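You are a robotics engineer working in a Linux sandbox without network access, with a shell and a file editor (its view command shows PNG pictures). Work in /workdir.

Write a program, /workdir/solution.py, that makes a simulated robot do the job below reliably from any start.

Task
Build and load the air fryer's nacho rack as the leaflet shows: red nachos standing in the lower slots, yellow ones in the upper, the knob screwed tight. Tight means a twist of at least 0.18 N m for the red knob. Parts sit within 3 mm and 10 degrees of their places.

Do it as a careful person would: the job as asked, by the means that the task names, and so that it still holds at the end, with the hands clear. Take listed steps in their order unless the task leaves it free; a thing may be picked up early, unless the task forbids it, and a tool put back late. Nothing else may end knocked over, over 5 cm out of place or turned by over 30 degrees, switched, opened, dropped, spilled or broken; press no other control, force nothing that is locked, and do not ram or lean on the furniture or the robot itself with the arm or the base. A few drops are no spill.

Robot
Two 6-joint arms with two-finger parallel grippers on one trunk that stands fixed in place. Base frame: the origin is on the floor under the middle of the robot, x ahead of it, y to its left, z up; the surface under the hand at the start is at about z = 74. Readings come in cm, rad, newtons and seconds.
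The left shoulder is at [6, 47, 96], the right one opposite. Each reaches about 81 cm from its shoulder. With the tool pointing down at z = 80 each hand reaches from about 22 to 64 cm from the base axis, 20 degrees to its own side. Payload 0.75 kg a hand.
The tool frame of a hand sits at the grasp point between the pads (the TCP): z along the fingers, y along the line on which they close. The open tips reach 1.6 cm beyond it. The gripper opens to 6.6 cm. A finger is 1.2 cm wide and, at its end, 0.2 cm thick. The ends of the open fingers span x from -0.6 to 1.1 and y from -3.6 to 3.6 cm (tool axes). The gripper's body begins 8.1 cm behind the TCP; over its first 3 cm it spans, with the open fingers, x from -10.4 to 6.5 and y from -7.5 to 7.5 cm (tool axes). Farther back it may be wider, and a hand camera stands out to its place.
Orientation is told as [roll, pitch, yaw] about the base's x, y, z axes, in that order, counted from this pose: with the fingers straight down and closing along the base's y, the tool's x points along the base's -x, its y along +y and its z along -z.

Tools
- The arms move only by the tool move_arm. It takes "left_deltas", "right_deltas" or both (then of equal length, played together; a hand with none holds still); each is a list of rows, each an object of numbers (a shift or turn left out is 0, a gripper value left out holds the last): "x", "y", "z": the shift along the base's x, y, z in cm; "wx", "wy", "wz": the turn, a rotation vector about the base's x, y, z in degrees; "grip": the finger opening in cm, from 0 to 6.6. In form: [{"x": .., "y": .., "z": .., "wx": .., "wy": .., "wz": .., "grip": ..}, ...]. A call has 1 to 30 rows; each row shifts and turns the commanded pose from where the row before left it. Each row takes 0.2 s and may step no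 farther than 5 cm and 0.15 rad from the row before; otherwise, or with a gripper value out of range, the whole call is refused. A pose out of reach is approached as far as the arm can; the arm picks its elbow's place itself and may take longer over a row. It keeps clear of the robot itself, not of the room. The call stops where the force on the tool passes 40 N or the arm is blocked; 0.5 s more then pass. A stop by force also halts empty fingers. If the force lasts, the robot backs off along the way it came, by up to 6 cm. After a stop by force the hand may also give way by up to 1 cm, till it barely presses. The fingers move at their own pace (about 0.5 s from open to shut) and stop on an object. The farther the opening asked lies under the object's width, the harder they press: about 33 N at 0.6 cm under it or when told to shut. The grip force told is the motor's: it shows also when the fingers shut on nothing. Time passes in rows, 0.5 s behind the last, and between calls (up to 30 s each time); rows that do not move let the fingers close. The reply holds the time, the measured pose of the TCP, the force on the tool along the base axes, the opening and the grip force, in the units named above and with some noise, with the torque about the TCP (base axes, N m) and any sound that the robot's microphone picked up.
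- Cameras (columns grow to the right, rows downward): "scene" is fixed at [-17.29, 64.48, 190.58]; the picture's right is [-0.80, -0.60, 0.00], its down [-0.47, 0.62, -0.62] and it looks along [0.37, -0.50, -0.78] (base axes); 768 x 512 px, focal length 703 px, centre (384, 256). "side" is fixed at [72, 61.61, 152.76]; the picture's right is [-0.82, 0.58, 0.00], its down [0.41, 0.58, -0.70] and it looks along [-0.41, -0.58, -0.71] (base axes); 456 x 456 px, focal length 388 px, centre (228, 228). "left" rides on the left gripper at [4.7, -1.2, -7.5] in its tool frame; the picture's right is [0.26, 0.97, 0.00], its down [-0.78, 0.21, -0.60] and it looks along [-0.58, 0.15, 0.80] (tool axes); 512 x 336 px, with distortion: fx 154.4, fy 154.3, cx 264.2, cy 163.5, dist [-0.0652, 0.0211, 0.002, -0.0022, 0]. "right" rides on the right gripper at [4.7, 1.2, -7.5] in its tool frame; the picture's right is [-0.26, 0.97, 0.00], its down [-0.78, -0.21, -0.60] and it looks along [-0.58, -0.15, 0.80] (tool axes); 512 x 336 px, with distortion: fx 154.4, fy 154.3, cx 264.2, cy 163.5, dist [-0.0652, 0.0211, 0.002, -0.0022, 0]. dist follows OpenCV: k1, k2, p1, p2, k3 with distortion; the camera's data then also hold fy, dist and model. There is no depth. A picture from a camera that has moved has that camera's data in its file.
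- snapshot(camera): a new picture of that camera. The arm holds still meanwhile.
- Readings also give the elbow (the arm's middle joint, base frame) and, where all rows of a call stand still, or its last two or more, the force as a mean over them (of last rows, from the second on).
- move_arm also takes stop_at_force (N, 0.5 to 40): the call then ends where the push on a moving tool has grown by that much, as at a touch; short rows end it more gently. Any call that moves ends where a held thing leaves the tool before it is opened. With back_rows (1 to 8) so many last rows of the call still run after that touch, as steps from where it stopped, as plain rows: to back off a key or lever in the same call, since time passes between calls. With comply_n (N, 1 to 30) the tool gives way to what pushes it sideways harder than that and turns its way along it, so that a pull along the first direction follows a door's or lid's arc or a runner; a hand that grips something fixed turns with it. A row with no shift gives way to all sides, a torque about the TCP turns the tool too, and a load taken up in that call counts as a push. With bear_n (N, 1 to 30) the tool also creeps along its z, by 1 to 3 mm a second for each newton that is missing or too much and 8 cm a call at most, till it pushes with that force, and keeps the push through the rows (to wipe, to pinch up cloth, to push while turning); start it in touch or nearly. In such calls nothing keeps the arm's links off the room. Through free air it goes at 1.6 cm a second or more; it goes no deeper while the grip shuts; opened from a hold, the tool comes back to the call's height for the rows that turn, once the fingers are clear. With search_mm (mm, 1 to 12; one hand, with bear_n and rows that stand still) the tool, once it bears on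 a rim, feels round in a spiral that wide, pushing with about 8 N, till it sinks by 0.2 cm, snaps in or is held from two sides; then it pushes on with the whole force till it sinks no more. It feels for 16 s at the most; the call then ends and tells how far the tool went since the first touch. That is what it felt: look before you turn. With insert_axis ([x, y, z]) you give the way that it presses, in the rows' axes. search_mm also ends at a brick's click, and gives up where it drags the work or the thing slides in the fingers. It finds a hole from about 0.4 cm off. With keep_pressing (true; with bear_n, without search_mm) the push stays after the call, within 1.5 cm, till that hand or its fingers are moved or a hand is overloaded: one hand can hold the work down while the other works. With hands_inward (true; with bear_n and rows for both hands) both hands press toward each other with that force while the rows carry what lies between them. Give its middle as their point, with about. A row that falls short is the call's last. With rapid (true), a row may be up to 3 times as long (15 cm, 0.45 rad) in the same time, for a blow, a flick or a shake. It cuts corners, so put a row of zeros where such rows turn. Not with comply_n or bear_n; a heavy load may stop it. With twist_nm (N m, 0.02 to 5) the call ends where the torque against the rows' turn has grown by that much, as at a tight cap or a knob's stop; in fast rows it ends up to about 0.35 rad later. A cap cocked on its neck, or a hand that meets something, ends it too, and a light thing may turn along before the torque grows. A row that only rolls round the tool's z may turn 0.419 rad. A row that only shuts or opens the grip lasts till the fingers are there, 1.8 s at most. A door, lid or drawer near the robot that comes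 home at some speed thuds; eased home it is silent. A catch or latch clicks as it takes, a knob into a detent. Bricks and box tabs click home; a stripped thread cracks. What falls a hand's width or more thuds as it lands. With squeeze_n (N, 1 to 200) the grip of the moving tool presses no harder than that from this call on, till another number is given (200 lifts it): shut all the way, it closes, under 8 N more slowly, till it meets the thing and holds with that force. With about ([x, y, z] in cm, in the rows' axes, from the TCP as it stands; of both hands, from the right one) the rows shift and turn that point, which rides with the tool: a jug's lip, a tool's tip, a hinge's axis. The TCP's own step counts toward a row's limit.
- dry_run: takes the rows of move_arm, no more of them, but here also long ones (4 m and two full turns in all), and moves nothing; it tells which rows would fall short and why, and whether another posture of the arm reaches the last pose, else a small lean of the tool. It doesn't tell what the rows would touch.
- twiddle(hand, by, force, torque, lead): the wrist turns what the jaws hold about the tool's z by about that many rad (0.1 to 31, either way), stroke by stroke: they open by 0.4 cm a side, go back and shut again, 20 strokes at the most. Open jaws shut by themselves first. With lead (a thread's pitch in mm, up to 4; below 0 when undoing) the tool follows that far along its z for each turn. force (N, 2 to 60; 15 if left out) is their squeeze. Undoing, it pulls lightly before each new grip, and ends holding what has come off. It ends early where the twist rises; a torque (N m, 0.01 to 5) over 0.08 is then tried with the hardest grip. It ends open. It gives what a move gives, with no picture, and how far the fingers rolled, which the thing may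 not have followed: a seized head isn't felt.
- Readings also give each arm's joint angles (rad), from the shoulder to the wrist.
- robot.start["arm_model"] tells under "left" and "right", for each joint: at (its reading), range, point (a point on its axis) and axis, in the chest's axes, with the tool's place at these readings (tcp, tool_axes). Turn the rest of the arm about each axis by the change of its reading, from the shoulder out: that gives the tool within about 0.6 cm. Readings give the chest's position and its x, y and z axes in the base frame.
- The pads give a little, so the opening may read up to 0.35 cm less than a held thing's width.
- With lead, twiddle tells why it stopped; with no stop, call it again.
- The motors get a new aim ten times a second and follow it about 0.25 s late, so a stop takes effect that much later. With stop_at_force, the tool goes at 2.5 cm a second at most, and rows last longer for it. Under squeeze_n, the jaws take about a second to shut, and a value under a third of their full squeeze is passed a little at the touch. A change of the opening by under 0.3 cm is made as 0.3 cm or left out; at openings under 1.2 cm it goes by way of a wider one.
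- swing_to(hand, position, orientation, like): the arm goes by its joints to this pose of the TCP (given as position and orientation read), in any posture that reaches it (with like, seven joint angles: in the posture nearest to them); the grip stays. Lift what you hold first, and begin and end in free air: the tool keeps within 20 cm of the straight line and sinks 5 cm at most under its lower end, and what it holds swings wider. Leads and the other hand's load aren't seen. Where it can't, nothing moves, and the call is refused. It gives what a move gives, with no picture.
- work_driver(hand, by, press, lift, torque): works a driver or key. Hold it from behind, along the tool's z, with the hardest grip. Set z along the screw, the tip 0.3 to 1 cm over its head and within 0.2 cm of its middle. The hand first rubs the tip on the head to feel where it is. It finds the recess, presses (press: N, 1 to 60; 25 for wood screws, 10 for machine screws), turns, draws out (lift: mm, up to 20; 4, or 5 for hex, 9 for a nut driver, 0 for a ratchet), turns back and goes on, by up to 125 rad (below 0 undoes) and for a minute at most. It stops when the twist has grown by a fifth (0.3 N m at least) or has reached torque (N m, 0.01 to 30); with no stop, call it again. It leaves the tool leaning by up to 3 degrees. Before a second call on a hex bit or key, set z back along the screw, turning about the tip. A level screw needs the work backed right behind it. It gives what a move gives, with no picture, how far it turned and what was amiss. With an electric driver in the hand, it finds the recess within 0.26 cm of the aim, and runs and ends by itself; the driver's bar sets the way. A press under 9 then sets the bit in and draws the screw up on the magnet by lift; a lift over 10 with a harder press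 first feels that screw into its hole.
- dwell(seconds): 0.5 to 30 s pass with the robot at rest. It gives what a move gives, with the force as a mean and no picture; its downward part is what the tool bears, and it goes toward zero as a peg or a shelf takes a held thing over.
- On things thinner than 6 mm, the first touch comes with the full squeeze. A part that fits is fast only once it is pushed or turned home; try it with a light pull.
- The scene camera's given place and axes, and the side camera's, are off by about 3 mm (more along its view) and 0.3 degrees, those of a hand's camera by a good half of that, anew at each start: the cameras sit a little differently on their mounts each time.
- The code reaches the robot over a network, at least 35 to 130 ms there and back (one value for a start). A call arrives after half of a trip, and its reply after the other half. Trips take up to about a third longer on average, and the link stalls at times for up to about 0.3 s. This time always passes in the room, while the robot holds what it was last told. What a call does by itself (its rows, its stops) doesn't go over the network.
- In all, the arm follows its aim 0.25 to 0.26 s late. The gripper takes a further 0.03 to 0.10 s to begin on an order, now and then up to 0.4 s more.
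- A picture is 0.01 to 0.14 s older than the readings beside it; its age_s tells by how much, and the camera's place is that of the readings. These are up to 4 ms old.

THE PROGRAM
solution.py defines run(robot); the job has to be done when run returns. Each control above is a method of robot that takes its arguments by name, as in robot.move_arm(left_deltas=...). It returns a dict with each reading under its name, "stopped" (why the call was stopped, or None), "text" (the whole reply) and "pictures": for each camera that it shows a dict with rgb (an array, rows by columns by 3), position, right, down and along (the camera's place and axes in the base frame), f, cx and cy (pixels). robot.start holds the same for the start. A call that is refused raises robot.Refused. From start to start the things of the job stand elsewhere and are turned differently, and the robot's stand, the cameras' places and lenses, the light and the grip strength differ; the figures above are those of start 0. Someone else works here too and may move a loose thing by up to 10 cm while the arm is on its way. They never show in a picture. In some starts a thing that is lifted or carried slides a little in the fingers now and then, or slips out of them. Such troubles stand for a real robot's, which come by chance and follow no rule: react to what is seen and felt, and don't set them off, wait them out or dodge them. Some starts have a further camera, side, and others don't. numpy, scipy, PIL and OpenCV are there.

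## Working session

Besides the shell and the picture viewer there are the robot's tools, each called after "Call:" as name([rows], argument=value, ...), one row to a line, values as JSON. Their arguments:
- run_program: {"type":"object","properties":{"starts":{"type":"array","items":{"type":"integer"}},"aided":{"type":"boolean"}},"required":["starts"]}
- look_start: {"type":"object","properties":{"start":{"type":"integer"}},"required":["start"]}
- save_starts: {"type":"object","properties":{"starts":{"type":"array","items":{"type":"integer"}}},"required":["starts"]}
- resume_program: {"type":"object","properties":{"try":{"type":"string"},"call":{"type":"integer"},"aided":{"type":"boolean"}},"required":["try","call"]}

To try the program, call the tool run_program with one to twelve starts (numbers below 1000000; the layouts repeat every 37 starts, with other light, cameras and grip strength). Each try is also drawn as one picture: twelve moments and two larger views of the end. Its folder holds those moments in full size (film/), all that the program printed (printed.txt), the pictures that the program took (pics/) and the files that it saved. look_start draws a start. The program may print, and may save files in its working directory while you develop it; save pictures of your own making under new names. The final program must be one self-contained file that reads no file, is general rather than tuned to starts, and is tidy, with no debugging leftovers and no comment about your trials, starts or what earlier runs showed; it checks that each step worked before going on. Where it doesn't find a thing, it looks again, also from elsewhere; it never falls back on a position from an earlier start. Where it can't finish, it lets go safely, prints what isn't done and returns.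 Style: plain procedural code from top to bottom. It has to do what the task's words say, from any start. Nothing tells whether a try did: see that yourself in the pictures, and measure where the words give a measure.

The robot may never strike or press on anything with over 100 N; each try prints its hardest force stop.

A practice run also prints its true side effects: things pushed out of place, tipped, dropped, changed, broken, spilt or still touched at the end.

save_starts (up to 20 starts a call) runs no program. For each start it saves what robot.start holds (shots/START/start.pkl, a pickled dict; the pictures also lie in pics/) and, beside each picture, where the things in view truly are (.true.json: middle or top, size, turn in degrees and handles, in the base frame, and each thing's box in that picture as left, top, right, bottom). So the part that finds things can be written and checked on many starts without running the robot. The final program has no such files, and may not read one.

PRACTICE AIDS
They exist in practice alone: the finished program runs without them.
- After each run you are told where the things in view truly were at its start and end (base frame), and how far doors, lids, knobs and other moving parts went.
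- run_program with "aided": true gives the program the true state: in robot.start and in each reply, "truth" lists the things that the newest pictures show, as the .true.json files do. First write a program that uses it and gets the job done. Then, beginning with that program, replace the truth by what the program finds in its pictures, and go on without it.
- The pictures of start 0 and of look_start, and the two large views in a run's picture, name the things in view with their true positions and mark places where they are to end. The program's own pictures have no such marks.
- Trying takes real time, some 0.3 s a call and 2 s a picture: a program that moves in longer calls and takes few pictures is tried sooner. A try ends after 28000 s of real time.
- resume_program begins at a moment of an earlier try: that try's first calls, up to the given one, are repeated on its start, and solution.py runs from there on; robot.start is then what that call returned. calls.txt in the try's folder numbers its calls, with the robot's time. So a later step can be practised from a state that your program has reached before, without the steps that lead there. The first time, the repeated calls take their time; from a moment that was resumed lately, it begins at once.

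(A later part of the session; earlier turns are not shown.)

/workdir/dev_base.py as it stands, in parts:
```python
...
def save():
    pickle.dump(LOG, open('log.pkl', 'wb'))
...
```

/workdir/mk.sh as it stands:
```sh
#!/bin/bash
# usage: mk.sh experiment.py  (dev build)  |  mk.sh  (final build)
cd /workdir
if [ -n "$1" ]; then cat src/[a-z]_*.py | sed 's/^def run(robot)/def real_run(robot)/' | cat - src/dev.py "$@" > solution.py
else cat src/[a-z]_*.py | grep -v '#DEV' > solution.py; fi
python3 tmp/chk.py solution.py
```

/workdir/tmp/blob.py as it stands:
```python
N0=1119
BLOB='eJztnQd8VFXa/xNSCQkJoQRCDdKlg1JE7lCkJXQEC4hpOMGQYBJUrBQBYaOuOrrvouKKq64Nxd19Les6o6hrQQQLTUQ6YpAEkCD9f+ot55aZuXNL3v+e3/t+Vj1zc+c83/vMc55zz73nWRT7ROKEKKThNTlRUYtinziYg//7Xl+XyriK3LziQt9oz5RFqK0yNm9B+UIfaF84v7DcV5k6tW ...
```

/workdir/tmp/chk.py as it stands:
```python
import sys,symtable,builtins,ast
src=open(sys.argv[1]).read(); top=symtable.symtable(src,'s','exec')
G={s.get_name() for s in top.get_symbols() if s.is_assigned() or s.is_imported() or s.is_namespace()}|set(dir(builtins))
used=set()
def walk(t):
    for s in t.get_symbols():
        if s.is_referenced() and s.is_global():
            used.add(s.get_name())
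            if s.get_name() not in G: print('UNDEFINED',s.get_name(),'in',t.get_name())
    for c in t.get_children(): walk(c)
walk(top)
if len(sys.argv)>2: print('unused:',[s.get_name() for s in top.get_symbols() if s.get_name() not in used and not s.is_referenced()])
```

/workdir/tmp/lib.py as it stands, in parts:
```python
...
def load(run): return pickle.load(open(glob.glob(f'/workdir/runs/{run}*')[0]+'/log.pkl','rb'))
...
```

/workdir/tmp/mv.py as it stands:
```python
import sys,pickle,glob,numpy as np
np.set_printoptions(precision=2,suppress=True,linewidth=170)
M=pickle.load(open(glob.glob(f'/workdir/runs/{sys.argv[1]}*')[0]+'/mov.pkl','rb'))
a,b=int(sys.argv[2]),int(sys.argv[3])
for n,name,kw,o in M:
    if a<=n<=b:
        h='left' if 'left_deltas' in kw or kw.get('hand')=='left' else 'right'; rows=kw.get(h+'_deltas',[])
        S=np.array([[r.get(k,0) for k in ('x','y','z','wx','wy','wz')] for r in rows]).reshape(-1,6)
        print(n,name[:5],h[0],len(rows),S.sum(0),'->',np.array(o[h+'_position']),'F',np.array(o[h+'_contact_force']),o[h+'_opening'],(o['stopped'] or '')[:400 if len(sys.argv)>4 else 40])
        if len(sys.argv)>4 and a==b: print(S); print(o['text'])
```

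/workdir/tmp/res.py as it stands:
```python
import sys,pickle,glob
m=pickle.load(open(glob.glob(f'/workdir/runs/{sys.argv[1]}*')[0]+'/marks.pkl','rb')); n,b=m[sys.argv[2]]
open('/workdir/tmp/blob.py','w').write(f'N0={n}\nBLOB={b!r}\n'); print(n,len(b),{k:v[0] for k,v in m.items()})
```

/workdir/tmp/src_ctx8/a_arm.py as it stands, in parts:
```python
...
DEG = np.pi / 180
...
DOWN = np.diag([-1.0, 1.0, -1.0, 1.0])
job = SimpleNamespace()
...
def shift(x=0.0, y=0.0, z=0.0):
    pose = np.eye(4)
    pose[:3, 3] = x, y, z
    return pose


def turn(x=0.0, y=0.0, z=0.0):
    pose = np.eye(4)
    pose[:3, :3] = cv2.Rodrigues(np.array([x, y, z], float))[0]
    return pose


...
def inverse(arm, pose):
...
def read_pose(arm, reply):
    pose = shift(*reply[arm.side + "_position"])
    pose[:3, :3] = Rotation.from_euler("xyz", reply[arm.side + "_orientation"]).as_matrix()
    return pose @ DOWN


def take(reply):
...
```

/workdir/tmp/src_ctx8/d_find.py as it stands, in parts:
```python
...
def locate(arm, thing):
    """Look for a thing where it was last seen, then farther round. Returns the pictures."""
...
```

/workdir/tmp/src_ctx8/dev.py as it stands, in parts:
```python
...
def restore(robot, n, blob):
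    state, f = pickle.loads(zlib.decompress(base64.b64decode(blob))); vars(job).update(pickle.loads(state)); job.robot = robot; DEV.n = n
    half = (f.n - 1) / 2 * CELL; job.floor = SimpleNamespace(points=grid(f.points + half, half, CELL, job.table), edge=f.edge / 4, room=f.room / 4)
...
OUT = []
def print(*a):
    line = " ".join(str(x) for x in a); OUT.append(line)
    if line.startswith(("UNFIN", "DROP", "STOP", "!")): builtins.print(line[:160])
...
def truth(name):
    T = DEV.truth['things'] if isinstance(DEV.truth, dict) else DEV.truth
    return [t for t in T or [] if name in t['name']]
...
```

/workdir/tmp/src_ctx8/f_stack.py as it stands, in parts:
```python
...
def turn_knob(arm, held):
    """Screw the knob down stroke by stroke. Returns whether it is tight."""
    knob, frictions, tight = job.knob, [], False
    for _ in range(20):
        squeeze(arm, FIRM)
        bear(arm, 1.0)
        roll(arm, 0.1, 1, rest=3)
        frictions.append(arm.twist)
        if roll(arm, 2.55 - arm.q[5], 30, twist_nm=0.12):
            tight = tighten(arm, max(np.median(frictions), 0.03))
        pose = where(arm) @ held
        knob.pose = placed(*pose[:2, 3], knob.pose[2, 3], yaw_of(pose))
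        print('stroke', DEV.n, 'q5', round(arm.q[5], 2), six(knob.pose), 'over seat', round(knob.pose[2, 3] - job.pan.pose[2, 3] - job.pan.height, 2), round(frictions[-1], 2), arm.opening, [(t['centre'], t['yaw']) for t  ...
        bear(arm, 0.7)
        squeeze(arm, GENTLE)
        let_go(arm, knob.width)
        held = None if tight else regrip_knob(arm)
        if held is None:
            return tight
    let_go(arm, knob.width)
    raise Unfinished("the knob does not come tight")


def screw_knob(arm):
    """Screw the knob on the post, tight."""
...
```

```bash
cd /workdir && cat tmp/lib.py | head -40; cat tmp/plt.py; cat > tmp/t11.py <<'E'
import sys,pickle,glob,numpy as np
sys.path.insert(0,'/workdir/tmp')
exec(open('/workdir/src/a_arm.py').read())
np.set_printoptions(precision=1,suppress=True,linewidth=190)
d=glob.glob(f'/workdir/runs/{sys.argv[1]}*')[0]; s=int(d.split('start')[-1])
M=pickle.load(open(d+'/mov.pkl','rb')); S=pickle.load(open(f'/workdir/shots/{s%37}/start.pkl','rb'))
side=sys.argv[2]; arm=SimpleNamespace(side=side,shoulder=np.add(S['chest position'],S['arm_model'][side]['point'][1]))
cmd=shift(*S[side+'_position'])@DOWN; print(S[side+'_position'],S[side+'_orientation'])
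last=inverse(arm,read_pose(arm,S)); out=[]
for n,name,kw,o in M:
    if side+'_deltas' not in kw: continue
    for r in kw[side+'_deltas']:
        v=np.array([r.get(k,0) for k in ('x','y','z','wx','wy','wz')],float)
        p=cmd[:3,3]+v[:3]; cmd=turn(*v[3:]*DEG)@cmd; cmd[:3,3]=p
    q=inverse(arm,read_pose(arm,o))
    if o['stopped']: cmd=read_pose(arm,o); print('stop',n)
    e=(inverse(arm,cmd)-q)*1000; out.append(np.r_[n,q,e,(q-last)*1000,o[side+'_opening']]); last=q
out=np.array(out); np.save('/workdir/tmp/t11.npy',out)
for a in range(0,len(out),150):
    o=out[a:a+150]; row=[]
    for j in range(6):
        up=o[o[:,13+j]>3,7+j]; dn=o[o[:,13+j]<-3,7+j]
        row.append('%5.1f±%3.1f/%5.1f±%3.1f'%(np.median(up),1.5*np.median(abs(up-np.median(up))),np.median(dn),1.5*np.median(abs(dn-np.median(dn)))))
    print(int(o[0,0]),' | '.join(row))
E
python3 tmp/t11.py 039_start14 left
```

```text
import sys,glob,pickle,json; sys.path.insert(0,'/workdir/tmp')
for _f in sorted(glob.glob('/workdir/src/[a-z]_*.py')): exec(compile(open(_f).read(),_f,'exec'))
from mont import mont
np.set_printoptions(precision=2,suppress=True,linewidth=160)
job.table=74.0; VERBOSE=False
def load(run): return pickle.load(open(glob.glob(f'/workdir/runs/{run}*')[0]+'/log.pkl','rb'))
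def V(d):
    vars(job).update(pickle.loads(d['job'])); return make_view([a for a in job.arms if a.side==d['cam']][0],d['pic'])
def six(p): return np.r_[p[:3, 3], turn_of(turn(z=-yaw_of(p)) @ p)[:2] / DEG, yaw_of(p) / DEG]
def draw(view,bodies=(),S=2,box=None,text='',pts=None,gain=1.0,col=(0,255,0)):
    x0,y0,x1,y1=box if box is not None else (0,0,view.rgb.shape[1],view.rgb.shape[0])
    M=np.float32([[S,0,(.5-x0)*S-.5],[0,S,(.5-y0)*S-.5]])
    im=cv2.warpAffine(np.clip(view.rgb[...,::-1]*gain,0,255).astype(np.uint8),M,(int((x1-x0)*S),int((y1-y0)*S)),flags=cv2.INTER_CUBIC)
    P=[outline(view,b,2.0)[0] for b in bodies]+([np.asarray(pts)] if pts is not None else [])
    for p in P:
        for q in (project(view,p)-(x0,y0)+.5)*S-.5:
            if abs(q).max()<5000: cv2.circle(im,(int(round(q[0])),int(round(q[1]))),1 if S>3 else 0,col,-1)
    cv2.putText(im,text,(3,12),0,.45,(0,255,255)); return im
def around(view,p,w,h=None):
    u=project(view,np.asarray(p,float)); h=h or w; return (int(u[0]-w),int(u[1]-h),int(u[0]-w)+2*w,int(u[1]-h)+2*h)
def show(ims,cols): mont(list(ims),cols,'/workdir/tmp/a.png')
def start_arms(s):
    st=pickle.load(open(f'/workdir/shots/{s}/start.pkl','rb')); job.arms=[new_arm(h,st) for h in ('left','right')]; take(st); return st
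def fitdims(views,paint,make,x0,widths=(6,4,3,2,1.5,1.5)):
    x=np.array(x0,float); ims=[np.where(v.clear,gaussian_filter(paint(v),.6),np.nan) for v in views]
    for w in widths:
        E=[find_edges(v,im,make(x),w) for v,im in zip(views,ims)]
        def res(x):
            o=[]
            for v,(P,px,n,_) in zip(views,E):
                if not len(px): continue
                best=np.full(len(px),1e9)
                for b in make(x):
                    C=project(v,outline(v,b,0.5)[0]).astype(np.float32)
                    d=np.array([cv2.pointPolygonTest(C,(float(a),float(c)),True) for a,c in px]); best=np.where(abs(d)<abs(best),d,best)
                o.append(best)
            return np.concatenate(o)
        r=least_squares(res,x,loss='cauchy',f_scale=w/4,diff_step=None,x_scale=1,jac=lambda x:np.array([(res(x+e*.01)-res(x-e*.01))/.02 for e in np.eye(len(x))]).T,max_nfev=8); x=r.x
    return x,np.median(abs(r.fun))
PAL=np.array([(0,0,0),(255,130,40),(60,140,200),(0,0,255),(70,70,70),(220,220,220)],np.uint8)
import cv2,numpy as np
COL=[(200,0,0),(0,0,220),(0,150,0),(0,150,200),(150,0,150),(0,0,0),(150,150,0),(100,100,100)]
def panel(x,y,c=None,t='',w=250,h=170,yl=None):
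    im=np.full((h,w,3),255,np.uint8); x=np.asarray(x,float); y=np.asarray(y,float); c=np.zeros(len(x),int) if c is None else np.asarray(c).astype(int)
    x0,x1=x.min(),x.max()+1e-9; y0,y1=yl or (y.min(),y.max()+1e-9)
    X=lambda v:int(8+(v-x0)/(x1-x0)*(w-16)); Y=lambda v:int(h-16-(v-y0)/(y1-y0)*(h-32))
    if y0<0<y1: cv2.line(im,(0,Y(0)),(w,Y(0)),(190,190,190))
    for a,b,k in zip(x,y,c): cv2.circle(im,(X(a),Y(b)),2,COL[k%8],-1)
    cv2.putText(im,f'{t} y {y0:.3g}..{y1:.3g}',(2,11),0,.38,(0,0,0)); cv2.putText(im,f'x {x0:.3g}..{x1:.3g}',(2,h-3),0,.38,(0,0,0)); cv2.rectangle(im,(0,0),(w-1,h-1),(0,0,0))
    return im
def grid(ims,cols,out='tmp/a.png'):
    while len(ims)%cols: ims.append(np.zeros_like(ims[0]))
    cv2.imwrite(out,np.vstack([np.hstack(ims[i:i+cols]) for i in range(0,len(ims),cols)]))
[26.08, 12.78, 108.56] [0.011, 0.003, -0.002]
stop 1325
1  -2.9±3.6/ -8.2±2.5 |  15.4±4.5/-17.6±25.8 | -12.2±12.1/-19.6±15.3 |   8.1±3.9/  5.5±4.7 |   1.6±7.2/ -4.2±8.8 |  -8.6±6.6/-15.0±3.8
351  -1.3±3.2/ -1.9±5.4 |  17.4±3.1/-23.9±13.9 | -15.1±11.3/-32.4±7.4 |   7.0±7.3/  3.9±6.1 |   4.8±7.6/ -2.0±9.1 |  -5.5±8.5/-10.0±9.4
622  -1.5±1.5/ -3.4±2.9 |  14.5±5.1/-26.5±23.2 | -11.0±10.6/-20.1±10.8 |   7.1±3.2/  4.4±3.5 | -10.3±15.8/-14.7±11.7 |  -7.6±5.0/-12.2±4.5
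788  -0.3±1.6/ -5.3±2.9 |  22.5±5.5/-21.0±15.8 | -29.6±15.8/-41.4±14.8 |   7.1±4.7/  4.6±5.7 |  10.0±11.4/  3.7±10.1 |  -6.8±5.7/-12.2±6.9
957  -1.2±2.6/ -5.1±1.5 |  21.9±3.6/-18.9±6.3 | -22.7±5.9/-38.4±7.5 |   8.6±2.9/  5.1±3.9 |   8.3±7.4/  2.4±6.2 | -10.4±7.4/-17.1±6.1
1171   5.6±1.2/ -2.0±4.2 |   9.8±11.1/-35.4±13.7 | -22.5±11.8/ -8.1±14.0 |  -7.6±3.3/-10.9±2.7 | -19.1±8.1/  3.7±7.4 |   5.4±7.1/ -5.0±5.4
1329   9.6±17.6/  4.1±9.4 |  23.4±9.4/-17.9±27.7 |   2.9±18.7/ -4.1±19.0 |   3.2±29.8/-12.9±27.9 |  -5.1±10.5/ -8.0±13.1 |  30.4±22.9/ 32.2±20.3
1596  11.0±2.9/  4.8±1.3 |   2.7±24.1/-17.4±29.4 |   3.7±29.6/ 18.9±37.7 | -19.4±7.1/-24.8±5.9 | -12.2±21.0/-15.6±32.5 |  50.0±5.4/ 44.8±7.0
1766   8.6±8.8/  9.0±3.3 |  13.1±21.0/-13.9±37.1 |  -0.5±30.7/  2.0±36.0 | -21.3±14.5/-23.8±19.3 | -19.3±43.8/-19.2±39.6 |  49.4±13.8/ 48.2±16.4
1932  10.1±4.1/  6.2±4.6 |  21.9±20.3/-14.5±37.3 |  -5.1±23.8/ -2.6±45.1 | -19.0±8.4/-20.6±10.5 |  -6.0±33.3/ -9.1±21.9 |  50.3±9.9/ 44.1±8.1
2098  13.3±1.2/  8.7±3.1 |  11.6±22.2/-17.0±34.5 |  20.2±44.0/ 11.7±33.8 | -24.9±9.0/-28.8±6.4 | -37.7±44.9/-41.1±50.1 |  50.1±5.2/ 49.1±11.6
2264  16.2±3.4/  6.9±7.9 |  25.1±17.1/-11.7±40.2 |   1.5±33.5/  1.8±47.7 | -20.4±17.1/-25.3±16.7 | -28.8±46.8/ -9.4±41.9 |  54.9±16.3/ 50.7±7.6
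2427  12.3±7.0/  9.1±4.4 |  27.3±16.1/-13.0±23.0 | -11.6±20.3/ -0.6±35.9 | -19.8±15.6/-22.7±19.8 |  -5.7±23.4/ -0.7±16.9 |  53.1±13.2/ 48.1±16.1
2599   0.6±13.1/-11.3±1.3 |  53.9±3.1/  6.2±7.9 |  -8.5±8.7/-29.0±8.3 |  30.3±1.5/ 26.1±1.1 |  -7.6±5.0/-13.5±7.6 |   1.6±10.5/ -3.0±7.1
```

```bash
cd /workdir && python3 tmp/t9.py 036_start11 1 | cut -c1-170; grep -E "^(stroke|tighten|MARK|knob|wiggle)" runs/036_start11/out.txt | cut -c1-190; python3 tmp/t9.py 039_start16 1 | cut -c1-170 | tail -22;  grep -E "^(stroke|tighten|MARK|knob|wiggle)" runs/039_start16/out.txt | cut -c1-190
```

```text
_start11 |4| 0.02 |5| 0.01 |6| -0.14 |7| -0.14 last [-0.28 -0.2  -0.07 -0.2  -0.28  0.    0.   -0.1 ] pan [34.4, -3.0]
    377 move_nacho<fill_tier<real_run    [ 0.03 -0.18 -0.03  0.02 -0.17  0.21  0.25  0.09] 0.03 [33.5, -3.0] -129.0 0
    410 move_nacho<fill_tier<real_run    [ 0.14 -0.12  0.   -0.04 -0.14  0.17 -0.06  0.17] 0.02 [33.5, -3.0] -129.0 0
    548 look_closely<regrip_knob<turn_kn [ 0.04 -0.15 -0.1  -0.07 -0.16  0.15 -0.02  0.13] -0.02 [33.5, -2.6] -132.0 0
    565 look_closely<regrip_knob<turn_kn [ 0.17 -0.08 -0.05 -0.08 -0.26  0.12 -0.04  0.12] -0.01 [33.6, -2.9] -133.0 0
    584 look_closely<regrip_knob<turn_kn [ 0.02 -0.08  0.02  0.01 -0.2   0.11 -0.05  0.11] -0.01 [33.7, -3.0] -135.0 0
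    601 look_closely<regrip_knob<turn_kn [-0.06 -0.18 -0.05 -0.08 -0.27  0.21  0.02  0.  ] -0.05 [33.7, -3.0] -135.0 0
    654 look_closely<regrip_knob<turn_kn [-0.28 -0.2  -0.14 -0.2  -0.28  0.    0.01 -0.1 ] -0.15 [34.4, -3.0] -139.0 0
MARK survey 49 t 85.5
MARK 1 79 t 121.5
MARK 2 134 t 177.1
MARK 3 169 t 219.5
MARK 4 419 t 553.6
MARK 5 466 t 612.5
knob right inf
knob right 0.7
wiggle 509 0.12 [ 0.2  0.2  7.7  0.2 -0.1 -0.4] [ 4.9  7.  15.7]
wiggle 510 0.2 [ 0.   0.2  7.7  0.4 -0.3 -0.8] [ 2.   3.5 10.8]
knob rests [-1.1  2.   1.4  0.4 -0.   0.1]
stroke 520 q5 2.55 [ 34.2   -2.33  83.28   0.     0.   -86.18] over seat 0.55 0.05 2.59 [([33.5, -3.0, 79.1], -129.0)]
stroke 540 q5 2.58 [34.16 -2.1  83.35  0.    0.   -5.33] over seat 0.62 0.09 2.66 [([33.5, -2.6, 79.1], -131.0)]
stroke 556 q5 2.58 [34.17 -2.31 83.29  0.    0.   91.  ] over seat 0.55 0.07 2.66 [([33.5, -2.6, 79.1], -132.0)]
stroke 575 q5 2.57 [ 34.23  -2.55  83.2    0.     0.   178.52] over seat 0.47 0.08 2.63 [([33.6, -2.9, 79.1], -133.0)]
stroke 592 q5 2.57 [ 34.3   -2.55  83.15   0.     0.   -88.13] over seat 0.42 0.02 2.63 [([33.7, -3.0, 79.1], -135.0)]
stroke 610 q5 2.58 [34.4  -2.56 83.06  0.    0.   -1.68] over seat 0.33 0.06 2.66 [([33.7, -3.0, 79.1], -135.0)]
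stroke 627 q5 2.58 [34.49 -2.43 83.04  0.    0.   88.47] over seat 0.31 0.03 2.63 [([33.8, -3.0, 79.1], -135.0)]
stroke 645 q5 2.57 [  34.83   -2.4    82.95    0.      0.   -178.78] over seat 0.22 0.07 2.63 [([33.8, -3.0, 79.1], -135.0)]
tighten [-0.13  0.15  0.27  0.36  0.39] friction 0.07
stroke 670 q5 0.26 [35.09 -2.68 82.9   0.    0.   42.11] over seat 0.16 0.08 2.63 [([34.4, -3.0, 79.1], -139.0)]
knob over seat 0.13425011194647674
MARK 6 676 t 986.8
MARK 7 856 t 1229.2
MARK 8 856 t 1229.2
_start16 |4| -0.01 |5| -0.02 |6| -0.08 |7| -0.21 last [-0.24 -0.13 -0.11 -0.23 -0.17 -0.02 -0.36 -0.4 ] pan [43.2, 5.9]
    675 locate<centre_tier<fill_tier     [-0.07 -0.08 -0.26 -0.18 -0.04  0.12 -0.05 -0.1 ] -0.08 [44.7, 6.8] -128.0 0
    732 look_at_slot<take_nacho<move_nac [-0.1  -0.16 -0.02 -0.22 -0.02  0.03 -0.04 -0.07] -0.07 [44.7, 6.8] -128.0 0
    761 locate<centre_tier<fill_tier     [-0.05 -0.08 -0.05  0.11 -0.11  0.02 -0.05  0.  ] -0.03 [44.7, 6.8] -128.0 0
    817 look_at_slot<take_nacho<move_nac [-0.07 -0.08  0.17  0.23 -0.13  0.02 -0.13 -0.1 ] -0.01 [44.7, 6.8] -128.0 0
    841 look_at_slot<take_nacho<move_nac [ 0.   -0.09  0.16 -0.09 -0.13  0.02 -0.05 -0.1 ] -0.04 [44.7, 6.8] -128.0 0
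    868 locate<centre_tier<fill_tier     [ 0.   -0.1   0.08  0.   -0.06  0.   -0.06  0.11] -0.0 [44.7, 6.8] -128.0 0
    1051 locate<slide_pan<bring_pan       [-0.05 -0.08  0.09  0.02 -0.13  0.02 -0.19  0.02] -0.04 [44.8, 6.1] -140.0 0
    1109 locate<turn_tier<centre_tier     [ 0.01 -0.09  0.08  0.   -0.13  0.   -0.07  0.  ] -0.02 [44.5, 6.0] -138.0 0
    1236 look_closely<regrip_knob<turn_kn [-0.13 -0.1   0.08  0.   -0.07  0.   -0.13 -0.1 ] -0.06 [44.5, 5.9] -138.0 0
    1311 look_closely<regrip_knob<turn_kn [-0.04 -0.08  0.04 -0.07 -0.18 -0.05 -0.24 -0.18] -0.1 [43.7, 5.8] -142.0 0
    1347 locate<screw_knob<real_run       [-0.19 -0.1   0.11  0.06 -0.05  0.02 -0.22 -0.26] -0.08 [43.3, 5.8] -147.0 0
    1415 look_at_slot<set_nacho<move_nach [-0.1  -0.08  0.03 -0.11 -0.17 -0.04 -0.22 -0.18] -0.11 [43.3, 5.9] -148.0 0
    1465 look_at_slot<set_nacho<move_nach [-0.19 -0.08 -0.17 -0.33 -0.25 -0.04 -0.22 -0.3 ] -0.2 [43.2, 5.9] -147.0 0
    1714 look_at_slot<set_nacho<move_nach [-0.24 -0.13 -0.11 -0.23 -0.17 -0.04 -0.36 -0.4 ] -0.21 [43.2, 5.9] -147.0 0
MARK survey 49 t 85.1
MARK 1 133 t 206.4
MARK 2 194 t 275.0
MARK 3 228 t 312.9
MARK 4 977 t 1275.4
MARK 5 1164 t 1492.7
knob left 3.0
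knob rests [-0.5  0.4  0.5  0.   0.3  0.1]
stroke 1191 q5 2.54 [ 44.74   6.4   83.44   0.     0.   120.88] over seat 0.55 0.07 2.64 [([44.5, 6.0, 79.1], -138.0)]
stroke 1210 q5 2.56 [  44.47    6.39   83.43    0.      0.   -147.04] over seat 0.54 0.1 2.58 [([44.5, 6.0, 79.1], -137.0)]
stroke 1227 q5 2.56 [ 44.44   6.37  83.4    0.     0.   -58.01] over seat 0.51 0.04 2.64 [([44.5, 5.9, 79.1], -137.0)]
stroke 1248 q5 2.56 [44.08  6.42 83.33  0.    0.   33.33] over seat 0.44 0.05 2.64 [([44.5, 5.9, 79.1], -138.0)]
stroke 1265 q5 2.55 [ 43.85   6.42  83.25   0.     0.   119.48] over seat 0.36 0.06 2.64 [([44.0, 5.9, 79.1], -141.0)]
stroke 1283 q5 2.56 [  43.74    6.44   83.17    0.      0.   -146.69] over seat 0.27 0.07 2.64 [([43.9, 5.9, 79.1], -141.0)]
stroke 1302 q5 2.57 [ 43.68   6.2   83.1    0.     0.   -58.78] over seat 0.2 0.07 2.64 [([43.7, 6.0, 79.1], -143.0)]
stroke 1319 q5 2.55 [43.55  6.25 83.02  0.    0.   32.5 ] over seat 0.12 0.07 2.64 [([43.7, 5.8, 79.1], -142.0)]
tighten [-0.08  0.28  0.27  0.34] friction 0.07
stroke 1341 q5 0.23 [  43.61    6.26   82.93    0.      0.   -104.28] over seat 0.03 0.08 2.64 [([43.6, 5.8, 79.1], -143.0)]
knob over seat -0.002774010351112466
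MARK 6 1347 t 1829.4
MARK 7 1838 t 2436.8
MARK 8 1877 t 2508.6
```

```bash
cd /workdir && python3 tmp/mv.py 036_start11 628 655 | cut -c1-170; python3 tmp/mv.py 039_start16 1416 1465 | cut -c1-170; grep -E "^(nacho|inspect|SLID|NOT|MISS)" runs/039_start16/out.txt | awk '$2>1340' | cut -c1-150
```

```text
628 move_ r 1 [ 0.03  0.06  0.33  0.31 -0.19  0.  ] -> [34.38 -3.47 85.77] F [-0.3 -1.5  1.2] 2.63 
629 move_ r 1 [0 0 0 0 0 0] -> [34.38 -3.47 85.77] F [-4.2 -7.4 -0.6] 2.7 
630 move_ r 1 [0 0 0 0 0 0] -> [34.37 -3.49 85.77] F [-4.  -6.4 -0.7] 3.92 
631 move_ r 4 [ 0.15  0.38  6.2   1.96 -1.25 -0.31] -> [34.42 -3.39 90.  ] F [-0.1 -0.2 -6.3] 3.92 
632 move_ r 1 [0 0 0 0 0 0] -> [34.47 -3.3  90.3 ] F [-1.6 -2.5 -6.7] 4.62 
633 move_ r 30 [  0.06  -0.37  -2.47  -6.63   7.33 134.76] -> [34.57 -3.29 89.69] F [-0.5 -0.7  2.6] 4.62 
634 move_ r 30 [ -0.18  -0.14  -1.02  -3.85   7.11 135.19] -> [34.56 -3.34 89.24] F [1.6 2.5 5.3] 4.62 
635 move_ r 1 [0. 0. 0. 0. 0. 0.] -> [34.55 -3.34 89.1 ] F [ 1.5 -0.2  4.4] 4.62 
637 move_ r 2 [ 0.33 -0.    0.23  3.61 -0.96  0.01] -> [34.57 -3.67 87.27] F [ 9.7 17.3 -1. ] 4.62 
638 move_ r 1 [-0.01  0.15 -2.43 -1.52  1.    0.3 ] -> [34.65 -3.56 86.67] F [-4.4 -6.8  1.6] 4.62 
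639 move_ r 1 [-0.29 -0.24 -0.93 -0.66  0.46 -0.09] -> [34.49 -3.6  85.85] F [1.4 1.4 4. ] 4.62 
640 move_ r 1 [ 0.32  0.34  0.34  0.34 -1.07  0.26] -> [34.58 -3.51 85.81] F [ -8.  -13.9   0.9] 4.62 
641 move_ r 1 [0 0 0 0 0 0] -> [34.81 -3.5  85.78] F [ -5.8 -11.    2.7] 2.85 
642 move_ r 1 [0 0 0 0 0 0] -> [34.83 -3.53 85.77] F [-1.8 -4.1  5. ] 2.63 
643 move_ r 1 [ 0.  0.  0.  0. -0. -0.] -> [34.83 -3.53 85.77] F [-1.7 -4.7  4.2] 2.63 
644 move_ r 4 [ 0.    0.    0.    0.39 -0.28 -5.71] -> [34.84 -3.55 85.76] F [1.6 1.2 8.2] 2.63 
645 move_ r 30 [   0.      0.      0.     18.11  -13.01 -263.64] -> [34.68 -3.1  85.94] F [-1.9 -3.1  0.7] 2.63 
646 move_ r 1 [ 0.03  0.05  0.33  0.31 -0.19  0.  ] -> [34.69 -3.31 85.89] F [ -6.8 -12.9  -2.9] 2.63 
647 move_ r 1 [0 0 0 0 0 0] -> [34.77 -3.3  85.87] F [ 0.4 -0.7 -0.5] 2.7 
648 move_ r 1 [0 0 0 0 0 0] -> [34.78 -3.31 86.  ] F [ -7.  -12.8  -1.5] 3.89 
649 move_ r 4 [-0.13  0.11  5.87  1.5  -0.65 -0.15] -> [34.7  -3.28 90.04] F [-0.2 -0.7 -6.5] 3.89 
650 move_ r 1 [0 0 0 0 0 0] -> [34.67 -3.31 90.13] F [-0.3 -1.2 -7.2] 4.7 
651 move_ r 30 [  0.1   -0.34  -2.41  -6.7    7.76 136.09] -> [34.68 -3.32 89.68] F [-10.3 -15.5  -2.1] 4.7 
652 move_ r 30 [ -0.11  -0.12  -1.01  -3.96   6.97 136.5 ] -> [34.67 -3.43 89.18] F [1.5 3.2 3.9] 4.7 
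653 move_ r 1 [0. 0. 0. 0. 0. 0.] -> [34.64 -3.42 89.08] F [1.7 3.3 4.3] 4.7 
655 move_ r 2 [ 0.63 -0.2  -1.98  1.45  0.81 -0.51] -> [35.21 -3.54 87.06] F [1.5 3.  4. ] 4.7 
1416 move_ l 1 [-0.23 -0.1  -0.51  0.38 -0.76 -0.54] -> [40.19 10.7  87.67] F [ 3.2 -2.1  4.7] 0.12 
1417 move_ l 1 [-0.06  0.03 -0.51  0.16 -0.66 -0.35] -> [40.1  10.69 87.23] F [ 4.  -2.6  5. ] 0.12 
1418 move_ l 1 [ 0.1   0.13 -0.5  -0.75  0.09  0.68] -> [40.01 10.76 86.45] F [ 3.9 -5.2  3.9] 0.12 
1419 move_ l 1 [ 0.11 -0.01 -0.5  -0.16 -0.03 -0.22] -> [40.09 10.78 86.14] F [-1.1 -0.6  3.3] 0.12 
1420 move_ l 1 [ 0.04 -0.03 -0.5  -0.04 -0.17 -0.06] -> [40.18 10.71 85.74] F [ 1.6 -1.8  4.5] 0.12 
1421 move_ l 1 [-0.07  0.03 -0.5   0.28 -0.17  0.09] -> [40.2  10.78 85.23] F [ 2.2 -2.2  4. ] 0.12 
1422 move_ l 1 [-0.22 -0.17 -0.5  -0.22  0.21  0.06] -> [40.22 10.73 84.71] F [ 3.3 -2.7  4.5] 0.12 
1423 move_ l 1 [-0.1   0.01 -0.28  0.06  0.16  0.11] -> [40.13 10.76 84.42] F [ 3.9 -2.5  4.8] 0.12 
1424 move_ l 1 [0 0 0 0 0 0] -> [40.03 10.84 84.34] F [ 1.9 -0.5  0. ] 3.03 
1425 move_ l 4 [ 0.32 -0.38  6.82 -1.9  -1.72 -0.24] -> [39.95 10.67 88.83] F [-0.1  1.3 -7.1] 3.03 
1426 move_ r 1 [0 0 0 0 0 0] -> [ 35.26 -42.33  98.67] F [ 0.2 -1.1 -3.5] 2.43 
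1427 move_ l 16 [-4.88 31.22  7.51  1.14  1.67 56.88] -> [35.47 41.2  98.23] F [10.7 -2.2  0.6] 3.03 
1428 move_ r 28 [ 12.53  11.19 -17.77   8.24   0.2   99.41] -> [ 47.85 -31.19  81.43] F [0.8 0.  4.2] 2.43 
1430 move_ r 1 [ 0.11 -0.43 -0.51 -0.37 -0.59 -0.12] -> [ 47.85 -31.37  80.85] F [2.5 1.2 3.6] 2.43 
1431 move_ r 1 [-0.05  0.22 -0.5  -0.15  0.04 -0.11] -> [ 47.89 -31.36  80.43] F [-1.2 -0.9  3.8] 2.43 
1432 move_ r 1 [-0.04  0.1  -0.49  0.12  0.13 -0.23] -> [ 47.78 -31.29  79.99] F [-0.4 -0.8  4.4] 2.43 
1433 move_ r 1 [ 0.14 -0.16 -0.49  0.24 -0.19 -0.19] -> [ 47.93 -31.24  79.53] F [0.5 0.8 4.7] 2.43 
1434 move_ r 1 [-0.08 -0.08 -0.5  -0.01  0.21  0.14] -> [ 47.88 -31.34  79.02] F [2.5 1.6 4.6] 2.43 
1435 move_ r 1 [-0.1   0.19 -0.5  -0.29  0.06  0.25] -> [ 47.67 -31.36  78.41] F [-4.2 -1.4  3.3] 2.43 
1436 move_ r 1 [ 0.17  0.11 -0.13  0.19 -0.56  0.03] -> [ 47.81 -31.27  78.31] F [-3.6 -2.3  3.3] 2.43 
1437 move_ r 1 [0 0 0 0 0 0] -> [ 47.88 -31.24  78.22] F [-4.  -2.   3.5] 0.24 
1438 move_ r 1 [0 0 0 0 0 0] -> [ 47.87 -31.23  78.21] F [-3.2 -2.1  3.9] 0.24 
1439 move_ r 3 [ 0.87  0.13  4.41  0.34 -2.34 -0.17] -> [ 48.02 -31.25  80.67] F [-0.3  0.4 -8.6] 0.24 
1440 move_ r 23 [ -9.76  34.22   5.43   1.65  -4.39 -66.04] -> [38.99  3.08 87.71] F [-3.6 -6.8  1.9] 0.24 
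1442 move_ r 1 [-0.19  0.25 -0.55  1.22  0.89 -0.44] -> [38.8   3.5  87.26] F [0.  3.1 4.1] 0.24 
1443 move_ r 1 [ 0.17 -0.25 -0.48 -0.44 -0.31  0.09] -> [38.88  3.19 86.51] F [2.6 5.6 3.2] 0.24 
1444 move_ r 1 [-0.32  0.31 -0.51  0.41 -0.26  0.42] -> [38.78  3.32 85.89] F [3.2 5.7 2.6] 0.24 
1445 move_ r 1 [ 0.    0.03 -0.51  0.3  -0.15  0.04] -> [38.8   3.36 85.53] F [3.3 5.5 3.6] 0.24 
1446 move_ r 1 [-0.03 -0.02 -0.53  0.44  0.34 -0.14] -> [38.68  3.3  84.71] F [3.4 6.5 1.8] 0.24 
1447 move_ r 1 [ 0.22 -0.03 -0.    0.2  -0.11  0.18] -> [38.64  3.27 84.58] F [-5.5 -9.5  0.6] 0.24 
1448 move_ r 1 [ 0.13  0.08 -0.    0.36 -0.18  0.11] -> [38.85  3.41 84.68] F [1.1 2.5 2.3] 0.24 
1449 move_ r 1 [0 0 0 0 0 0] -> [38.9   3.4  84.68] F [-6.2 -9.   0.2] 3.03 
1450 move_ r 4 [-0.34  0.25  7.47  2.41 -1.45 -0.14] -> [38.71  3.41 89.69] F [ 2.1  1.3 -6.5] 3.03 
1451 move_ r 21 [ -3.44 -46.21   6.35  -5.57  13.65 -32.76] -> [ 35.51 -42.21  98.75] F [10.6  3.2 -0.5] 3.03 
1452 move_ l 20 [  3.36 -38.31 -10.96   0.64   3.05  32.16] -> [38.88  3.27 87.8 ] F [ 3.3 -4.6  3.9] 3.03 
1454 move_ l 1 [-0.24 -0.02 -0.5  -0.03  0.19  0.66] -> [38.62  3.31 86.96] F [ 4.8 -5.4  3.6] 3.03 
1455 move_ l 1 [ 0.12  0.02 -0.5  -0.47 -0.14  0.45] -> [38.52  3.18 86.62] F [ 3.4 -5.1  3.8] 3.03 
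1456 move_ l 1 [ 0.29  0.22 -0.51  0.11 -0.74 -0.3 ] -> [38.76  3.29 86.05] F [ 3.9 -5.4  4.3] 3.03 
1457 move_ l 1 [-0.2  -0.08 -0.49 -0.54  0.55  0.05] -> [38.59  3.4  85.35] F [ 3.1 -6.9  4.4] 3.03 
1458 move_ l 1 [ 0.24 -0.4   0.15 -0.7  -0.39 -0.17] -> [38.69  3.14 85.4 ] F [-12.6  16.7  -0.9] 3.03 
1459 move_ l 1 [-0.19  0.44 -0.85  1.07  0.19 -0.3 ] -> [38.64  3.27 85.01] F [ 3.6 -3.9  3.5] 3.03 
1460 move_ l 1 [ 0.07 -0.33  0.07 -0.29 -0.39  0.35] -> [38.59  3.33 84.58] F [-7.2  9.   1.3] 3.03 
1461 move_ l 1 [0 0 0 0 0 0] -> [38.67  3.27 84.61] F [-6.7  9.3  1. ] 0.15 
1462 move_ l 1 [0 0 0 0 0 0] -> [38.68  3.26 84.61] F [-6.3  7.7  1.2] 0.15 
1463 move_ l 3 [ 0.13 -0.18  4.89 -1.69 -1.26 -0.1 ] -> [38.6   3.24 87.22] F [-1.4  1.8 -7. ] 0.15 
1464 move_ l 16 [ -0.92   4.36  -1.73   1.77   0.02 -44.76] -> [37.87  7.03 88.29] F [ 2.3 -3.7  4.4] 0.15 
nacho 1347 right yellow stand 0 -> 4 lean 12 cost 15.4
nacho 1373 right yellow stand 2 -> 5 lean 12 cost 15.5
nacho 1399 left yellow rack 4 -> 2 lean 0 cost 3.4
nacho 1425 right yellow stand 3 -> 4 lean 12 cost 15.5
nacho 1450 left yellow rack 4 -> 3 lean 0 cost 4.3
nacho 1475 right yellow stand 6 -> 4 lean 12 cost 15.6
nacho 1501 left yellow stand 1 -> 1 lean 0 cost 4.7
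nacho 1532 left yellow stand 4 -> 0 lean 0 cost 5.3
nacho 1558 left yellow stand 5 -> 7 lean 10 cost 13.9
nacho 1583 left yellow stand 7 -> 6 lean 12 cost 15.1
inspect 1618 3 [(-0.14, 2), (0.06, 10), (0.04, -10), (-0.13, 1), (-0.06, 0), (-0.03, 10), (-0.23, 0), (-0.14, 0)] [0.0, 0.14, None, None, None, None, 
nacho 1618 left yellow rack 1 -> 1 lean 0 cost 4.2
nacho 1644 left yellow rack 2 -> 2 lean 0 cost 0.7
nacho 1668 left yellow rack 5 -> 5 lean 8 cost 11.5
nacho 1698 left yellow rack 6 -> 6 lean 12 cost 12.6
inspect 1733 3 [(-0.12, -11), (-0.0, 0), (-0.2, -1), (-0.38, 0), (-0.24, 10), (0.14, 1), (0.16, 1), (-0.08, 0)] [-0.08, 0.02, None, None, None, None, 
nacho 1733 left yellow rack 0 -> 0 lean 0 cost 5.2
nacho 1757 left yellow rack 2 -> 2 lean 0 cost 0.7
nacho 1780 left yellow rack 3 -> 3 lean 0 cost 2.7
nacho 1804 left yellow rack 4 -> 4 lean 0 cost 6.0
inspect 1838 3 [(0.01, -1), (0.0, 1), (0.01, -2), (-0.09, 0), (-0.06, 1), (0.12, 1), (0.18, 0), (-0.04, 0)] [0.19, 0.02, None, None, None, None, 0.14,
```

```bash
cd /workdir && cat > tmp/e91.py <<'E'
def reds(arm):
    locate(arm, job.pan)
    R = [t for t in truth('rack') if abs(t['foot_top_z'][0] - 75.1) < .25]; out = np.full(8, np.nan); lean = 0
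    for t in truth('nacho'):
        d = np.subtract(t['centre'], R[0]['centre'])
        if np.hypot(*d[:2]) < 7 and t['foot_top_z'][0] < 76: out[int(round((np.degrees(np.arctan2(d[1], d[0])) - R[0]['yaw']) / 45)) % 8] = np.hypot(*d[:2]) - 5.3; lean += t['tilt'] > 5
    print('! reds', out, out.mean().round(2), lean, [(t['centre'][:2], t['yaw']) for t in truth('pan')])
def experiment(robot):
    restore(robot, N0, BLOB); take(robot.start)
    arm = [a for a in job.arms if a.side == job.main.side][0]
    reds(arm)
    screw_knob(arm)
    reds(arm)
    print('!', [l.split('[(')[-1][1:11] for l in OUT if l.startswith('stroke')])
E
sed -i 's/        bear(arm, 1.0)/        bear(arm, 2.5)/' src/f_stack.py && ./mk.sh tmp/blob.py tmp/e91.py
```

```text
(no output)
```

Call:
resume_program(try="039_start14", call=1119, aided=true)

```text
start 14: the program ran to its end; ended at 1775 s after 226 calls; force stops 0; side effects: none; picture: runs/042_start14/film.png
truly, at the start (base frame, cm): black drip pan middle [57.0, -3.0, 79.1], turned -90.0 degrees; round slotted rack middle [48.2, 18.3, 75.0], turned -70.0 degrees; round slotted rack middle [48.2, -23.1, 75.0], turned -80.0 degrees; black riser middle [40.3, -6.3, 75.8], turned 48.0 degrees; red chilli nacho middle [43.5, 37.8, 77.5], turned -96.0 degrees; red chilli nacho middle [49.7, 37.2, 77.5], turned -96.0 degrees; red chilli nacho middle [52.8, 36.9, 77.5], turned -96.0 degrees; red chilli nacho middle [62.0, 36.0, 77.5], turned -96.0 degrees; red chilli nacho middle [47.8, -41.2, 77.5], turned -86.0 degrees; red chilli nacho middle [57.1, -40.6, 77.5], turned -86.0 degrees; red chilli nacho middle [60.2, -40.4, 77.5], turned -86.0 degrees; red chilli nacho middle [66.4, -40.0, 77.5], turned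 -86.0 degrees; yellow corn nacho middle [46.6, 37.5, 77.5], turned -96.0 degrees; yellow corn nacho middle [55.9, 36.6, 77.5], turned -96.0 degrees; yellow corn nacho middle [58.9, 36.3, 77.5], turned -96.0 degrees; yellow corn nacho middle [65.1, 35.6, 77.5], turned -96.0 degrees
truly, at the end (base frame, cm): black drip pan middle [40.8, 3.7, 79.1], turned -46.0 degrees; round slotted rack middle [40.9, 3.8, 76.1], turned -46.0 degrees; round slotted rack middle [40.9, 3.7, 81.8], turned -46.0 degrees; black riser middle [40.9, 3.7, 79.0], turned 66.0 degrees; red chilli nacho middle [35.7, 3.9, 77.7], turned -1.0 degrees; red chilli nacho middle [44.8, 7.4, 77.7], turned 43.0 degrees; red chilli nacho middle [46.3, 3.6, 77.7], turned -1.0 degrees; red chilli nacho middle [44.5, -0.2, 77.7], turned -46.0 degrees; red chilli nacho middle [40.7, -1.6, 77.7], turned -91.0 degrees; red chilli nacho middle [37.1, 0.3, 77.7], turned -136.0 degrees; yellow corn nacho middle [42.1, 37.9, 77.5], turned -96.0 degrees; yellow corn nacho middle [50.9, 37.0, 77.5], turned -96.0 degrees; yellow corn nacho middle [54.0, 36.7, 77.5], turned -96.0 degrees; yellow corn nacho middle [60.5, 36.0, 77.5], turned -96.0 degrees; yellow corn nacho middle [40.1, -41.9, 77.5], turned -86.0 degrees; yellow corn nacho middle [46.6, -41.4, 77.5], turned -86.0 degrees
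! reds [ 0.08  0.1    nan   nan   nan -0.1  -0.21  0.  ] nan 0 [([40.8, 3.8], -45.0)]
STOPPED 1331 stopped in row 19 (left hand): the torque grew by the amount asked; the commanded pose is now the measured one 0.7736241287400359
! reds [ 0.08  0.1    nan   nan   nan -0.1  -0.13  0.1 ] nan 0 [([40.8, 3.7], -46.0)]
! ['40.8, 3.8,', '40.8, 3.7,', '40.8, 3.7,', '40.8, 3.7,', '40.8, 3.7,', '40.8, 3.7,', '40.8, 3.7,', '40.8, 3.7,', '40.8, 3.7,']
```

```bash
cd /workdir; grep -E "^(stroke|tighten|knob)" runs/042_start14/out.txt | cut -c1-150; python3 tmp/res.py 039_start16 5 && ./mk.sh tmp/blob.py tmp/e91.py
```

```text
knob left inf
knob left 0.9
knob rests [ 0.7  1.   0.2  0.2  0.1 -0.1]
stroke 1174 q5 2.54 [  41.43    4.02   83.44    0.      0.   -157.62] over seat 0.55 0.07 2.65 [([40.8, 3.8, 79.1], -45.0)]
stroke 1193 q5 2.55 [ 41.29   4.13  83.39   0.     0.   -63.45] over seat 0.5 0.03 2.65 [([40.8, 3.7, 79.1], -46.0)]
stroke 1213 q5 2.55 [41.27  4.1  83.33  0.    0.   28.44] over seat 0.44 0.03 2.65 [([40.8, 3.7, 79.1], -46.0)]
stroke 1233 q5 2.56 [ 41.25   4.11  83.21   0.     0.   116.44] over seat 0.32 0.13 2.65 [([40.8, 3.7, 79.1], -46.0)]
stroke 1252 q5 2.55 [  41.24    4.12   83.14    0.      0.   -154.57] over seat 0.25 0.09 2.65 [([40.8, 3.7, 79.1], -46.0)]
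stroke 1272 q5 2.55 [ 41.26   4.15  83.15   0.     0.   -60.3 ] over seat 0.26 0.03 2.65 [([40.8, 3.7, 79.1], -46.0)]
stroke 1292 q5 2.55 [41.3   4.1  83.06  0.    0.   25.79] over seat 0.17 0.01 2.65 [([40.8, 3.7, 79.1], -46.0)]
stroke 1311 q5 2.55 [ 41.35   4.09  82.97   0.     0.   116.74] over seat 0.08 0.03 2.65 [([40.8, 3.7, 79.1], -46.0)]
tighten [0.05 0.23 0.17 0.32 0.35] friction 0.03
stroke 1337 q5 0.63 [ 41.21   4.1   82.92   0.     0.   -43.6 ] over seat 0.02 0.07 2.65 [([40.8, 3.7, 79.1], -46.0)]
knob over seat -0.03132110452141923
1164 26228 {'survey': 49, '1': 133, '2': 194, '3': 228, '4': 977, '5': 1164, '6': 1347, '7': 1838, '8': 1877}
```

Call:
resume_program(try="039_start16", call=1164, aided=true)

```text
start 16: the program ran to its end; ended at 1834 s after 188 calls; force stops 0; side effects: none; picture: runs/043_start16/film.png
truly, at the start (base frame, cm): black drip pan middle [62.0, 7.0, 79.1], turned -90.0 degrees; round slotted rack middle [53.3, 28.4, 75.0], turned -91.0 degrees; round slotted rack middle [53.2, -13.0, 75.0], turned -85.0 degrees; black riser middle [49.5, 2.2, 75.8], turned 97.0 degrees; red chilli nacho middle [53.8, 47.3, 77.5], turned -102.0 degrees; red chilli nacho middle [59.9, 46.0, 77.5], turned -102.0 degrees; red chilli nacho middle [62.9, 45.3, 77.5], turned -102.0 degrees; red chilli nacho middle [72.0, 43.3, 77.5], turned -102.0 degrees; red chilli nacho middle [49.8, -31.1, 77.5], turned -83.0 degrees; red chilli nacho middle [59.1, -30.0, 77.5], turned -83.0 degrees; red chilli nacho middle [62.2, -29.6, 77.5], turned -83.0 degrees; red chilli nacho middle [68.3, -28.9, 77.5], turned -83.0 degrees; yellow corn nacho middle [56.8, 46.7, 77.5], turned -102.0 degrees; yellow corn nacho middle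 [65.9, 44.6, 77.5], turned -102.0 degrees; yellow corn nacho middle [68.9, 44.0, 77.5], turned -102.0 degrees; yellow corn nacho middle [75.0, 42.6, 77.5], turned -102.0 degrees
truly, at the end (base frame, cm): black drip pan middle [44.5, 5.9, 79.1], turned -137.0 degrees; round slotted rack middle [44.5, 5.9, 76.1], turned -137.0 degrees; round slotted rack middle [44.6, 5.9, 81.8], turned -47.0 degrees; black riser middle [44.6, 5.9, 79.0], turned 106.0 degrees; red chilli nacho middle [48.2, 2.0, 77.7], turned 133.0 degrees; red chilli nacho middle [48.3, 9.4, 77.7], turned 43.0 degrees; red chilli nacho middle [49.8, 5.8, 77.7], turned 178.0 degrees; red chilli nacho middle [44.3, 0.7, 77.7], turned 88.0 degrees; red chilli nacho middle [41.0, 9.7, 77.7], turned -47.0 degrees; red chilli nacho middle [44.7, 11.2, 77.7], turned -92.0 degrees; red chilli nacho middle [39.2, 6.1, 77.7], turned -1.0 degrees; red chilli nacho middle [40.7, 2.3, 77.7], turned -136.0 degrees; yellow corn nacho middle [44.2, 49.4, 77.5], turned -102.0 degrees; yellow corn nacho middle [53.3, 47.4, 77.5], turned -102.0 degrees; yellow corn nacho middle [56.4, 46.7, 77.5], turned -102.0 degrees; yellow corn nacho middle [62.2, 45.4, 77.5], turned -102.0 degrees
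! reds [ 0.01 -0.09  0.08  0.   -0.13  0.   -0.13  0.1 ] -0.02 0 [([44.5, 6.0], -138.0)]
STOPPED 1339 stopped in row 15 (left hand): the torque grew by the amount asked; the commanded pose is now the measured one 0.7015666530199873
! reds [-0.07 -0.1   0.08  0.   -0.13  0.   -0.13  0.  ] -0.04 0 [([44.5, 5.9], -137.0)]
! ['44.5, 6.0,', '44.5, 5.9,', '44.5, 5.9,', '44.5, 5.9,', '44.5, 5.9,', '44.5, 5.9,', '44.5, 5.9,', '44.5, 5.9,', '44.5, 5.9,']
```

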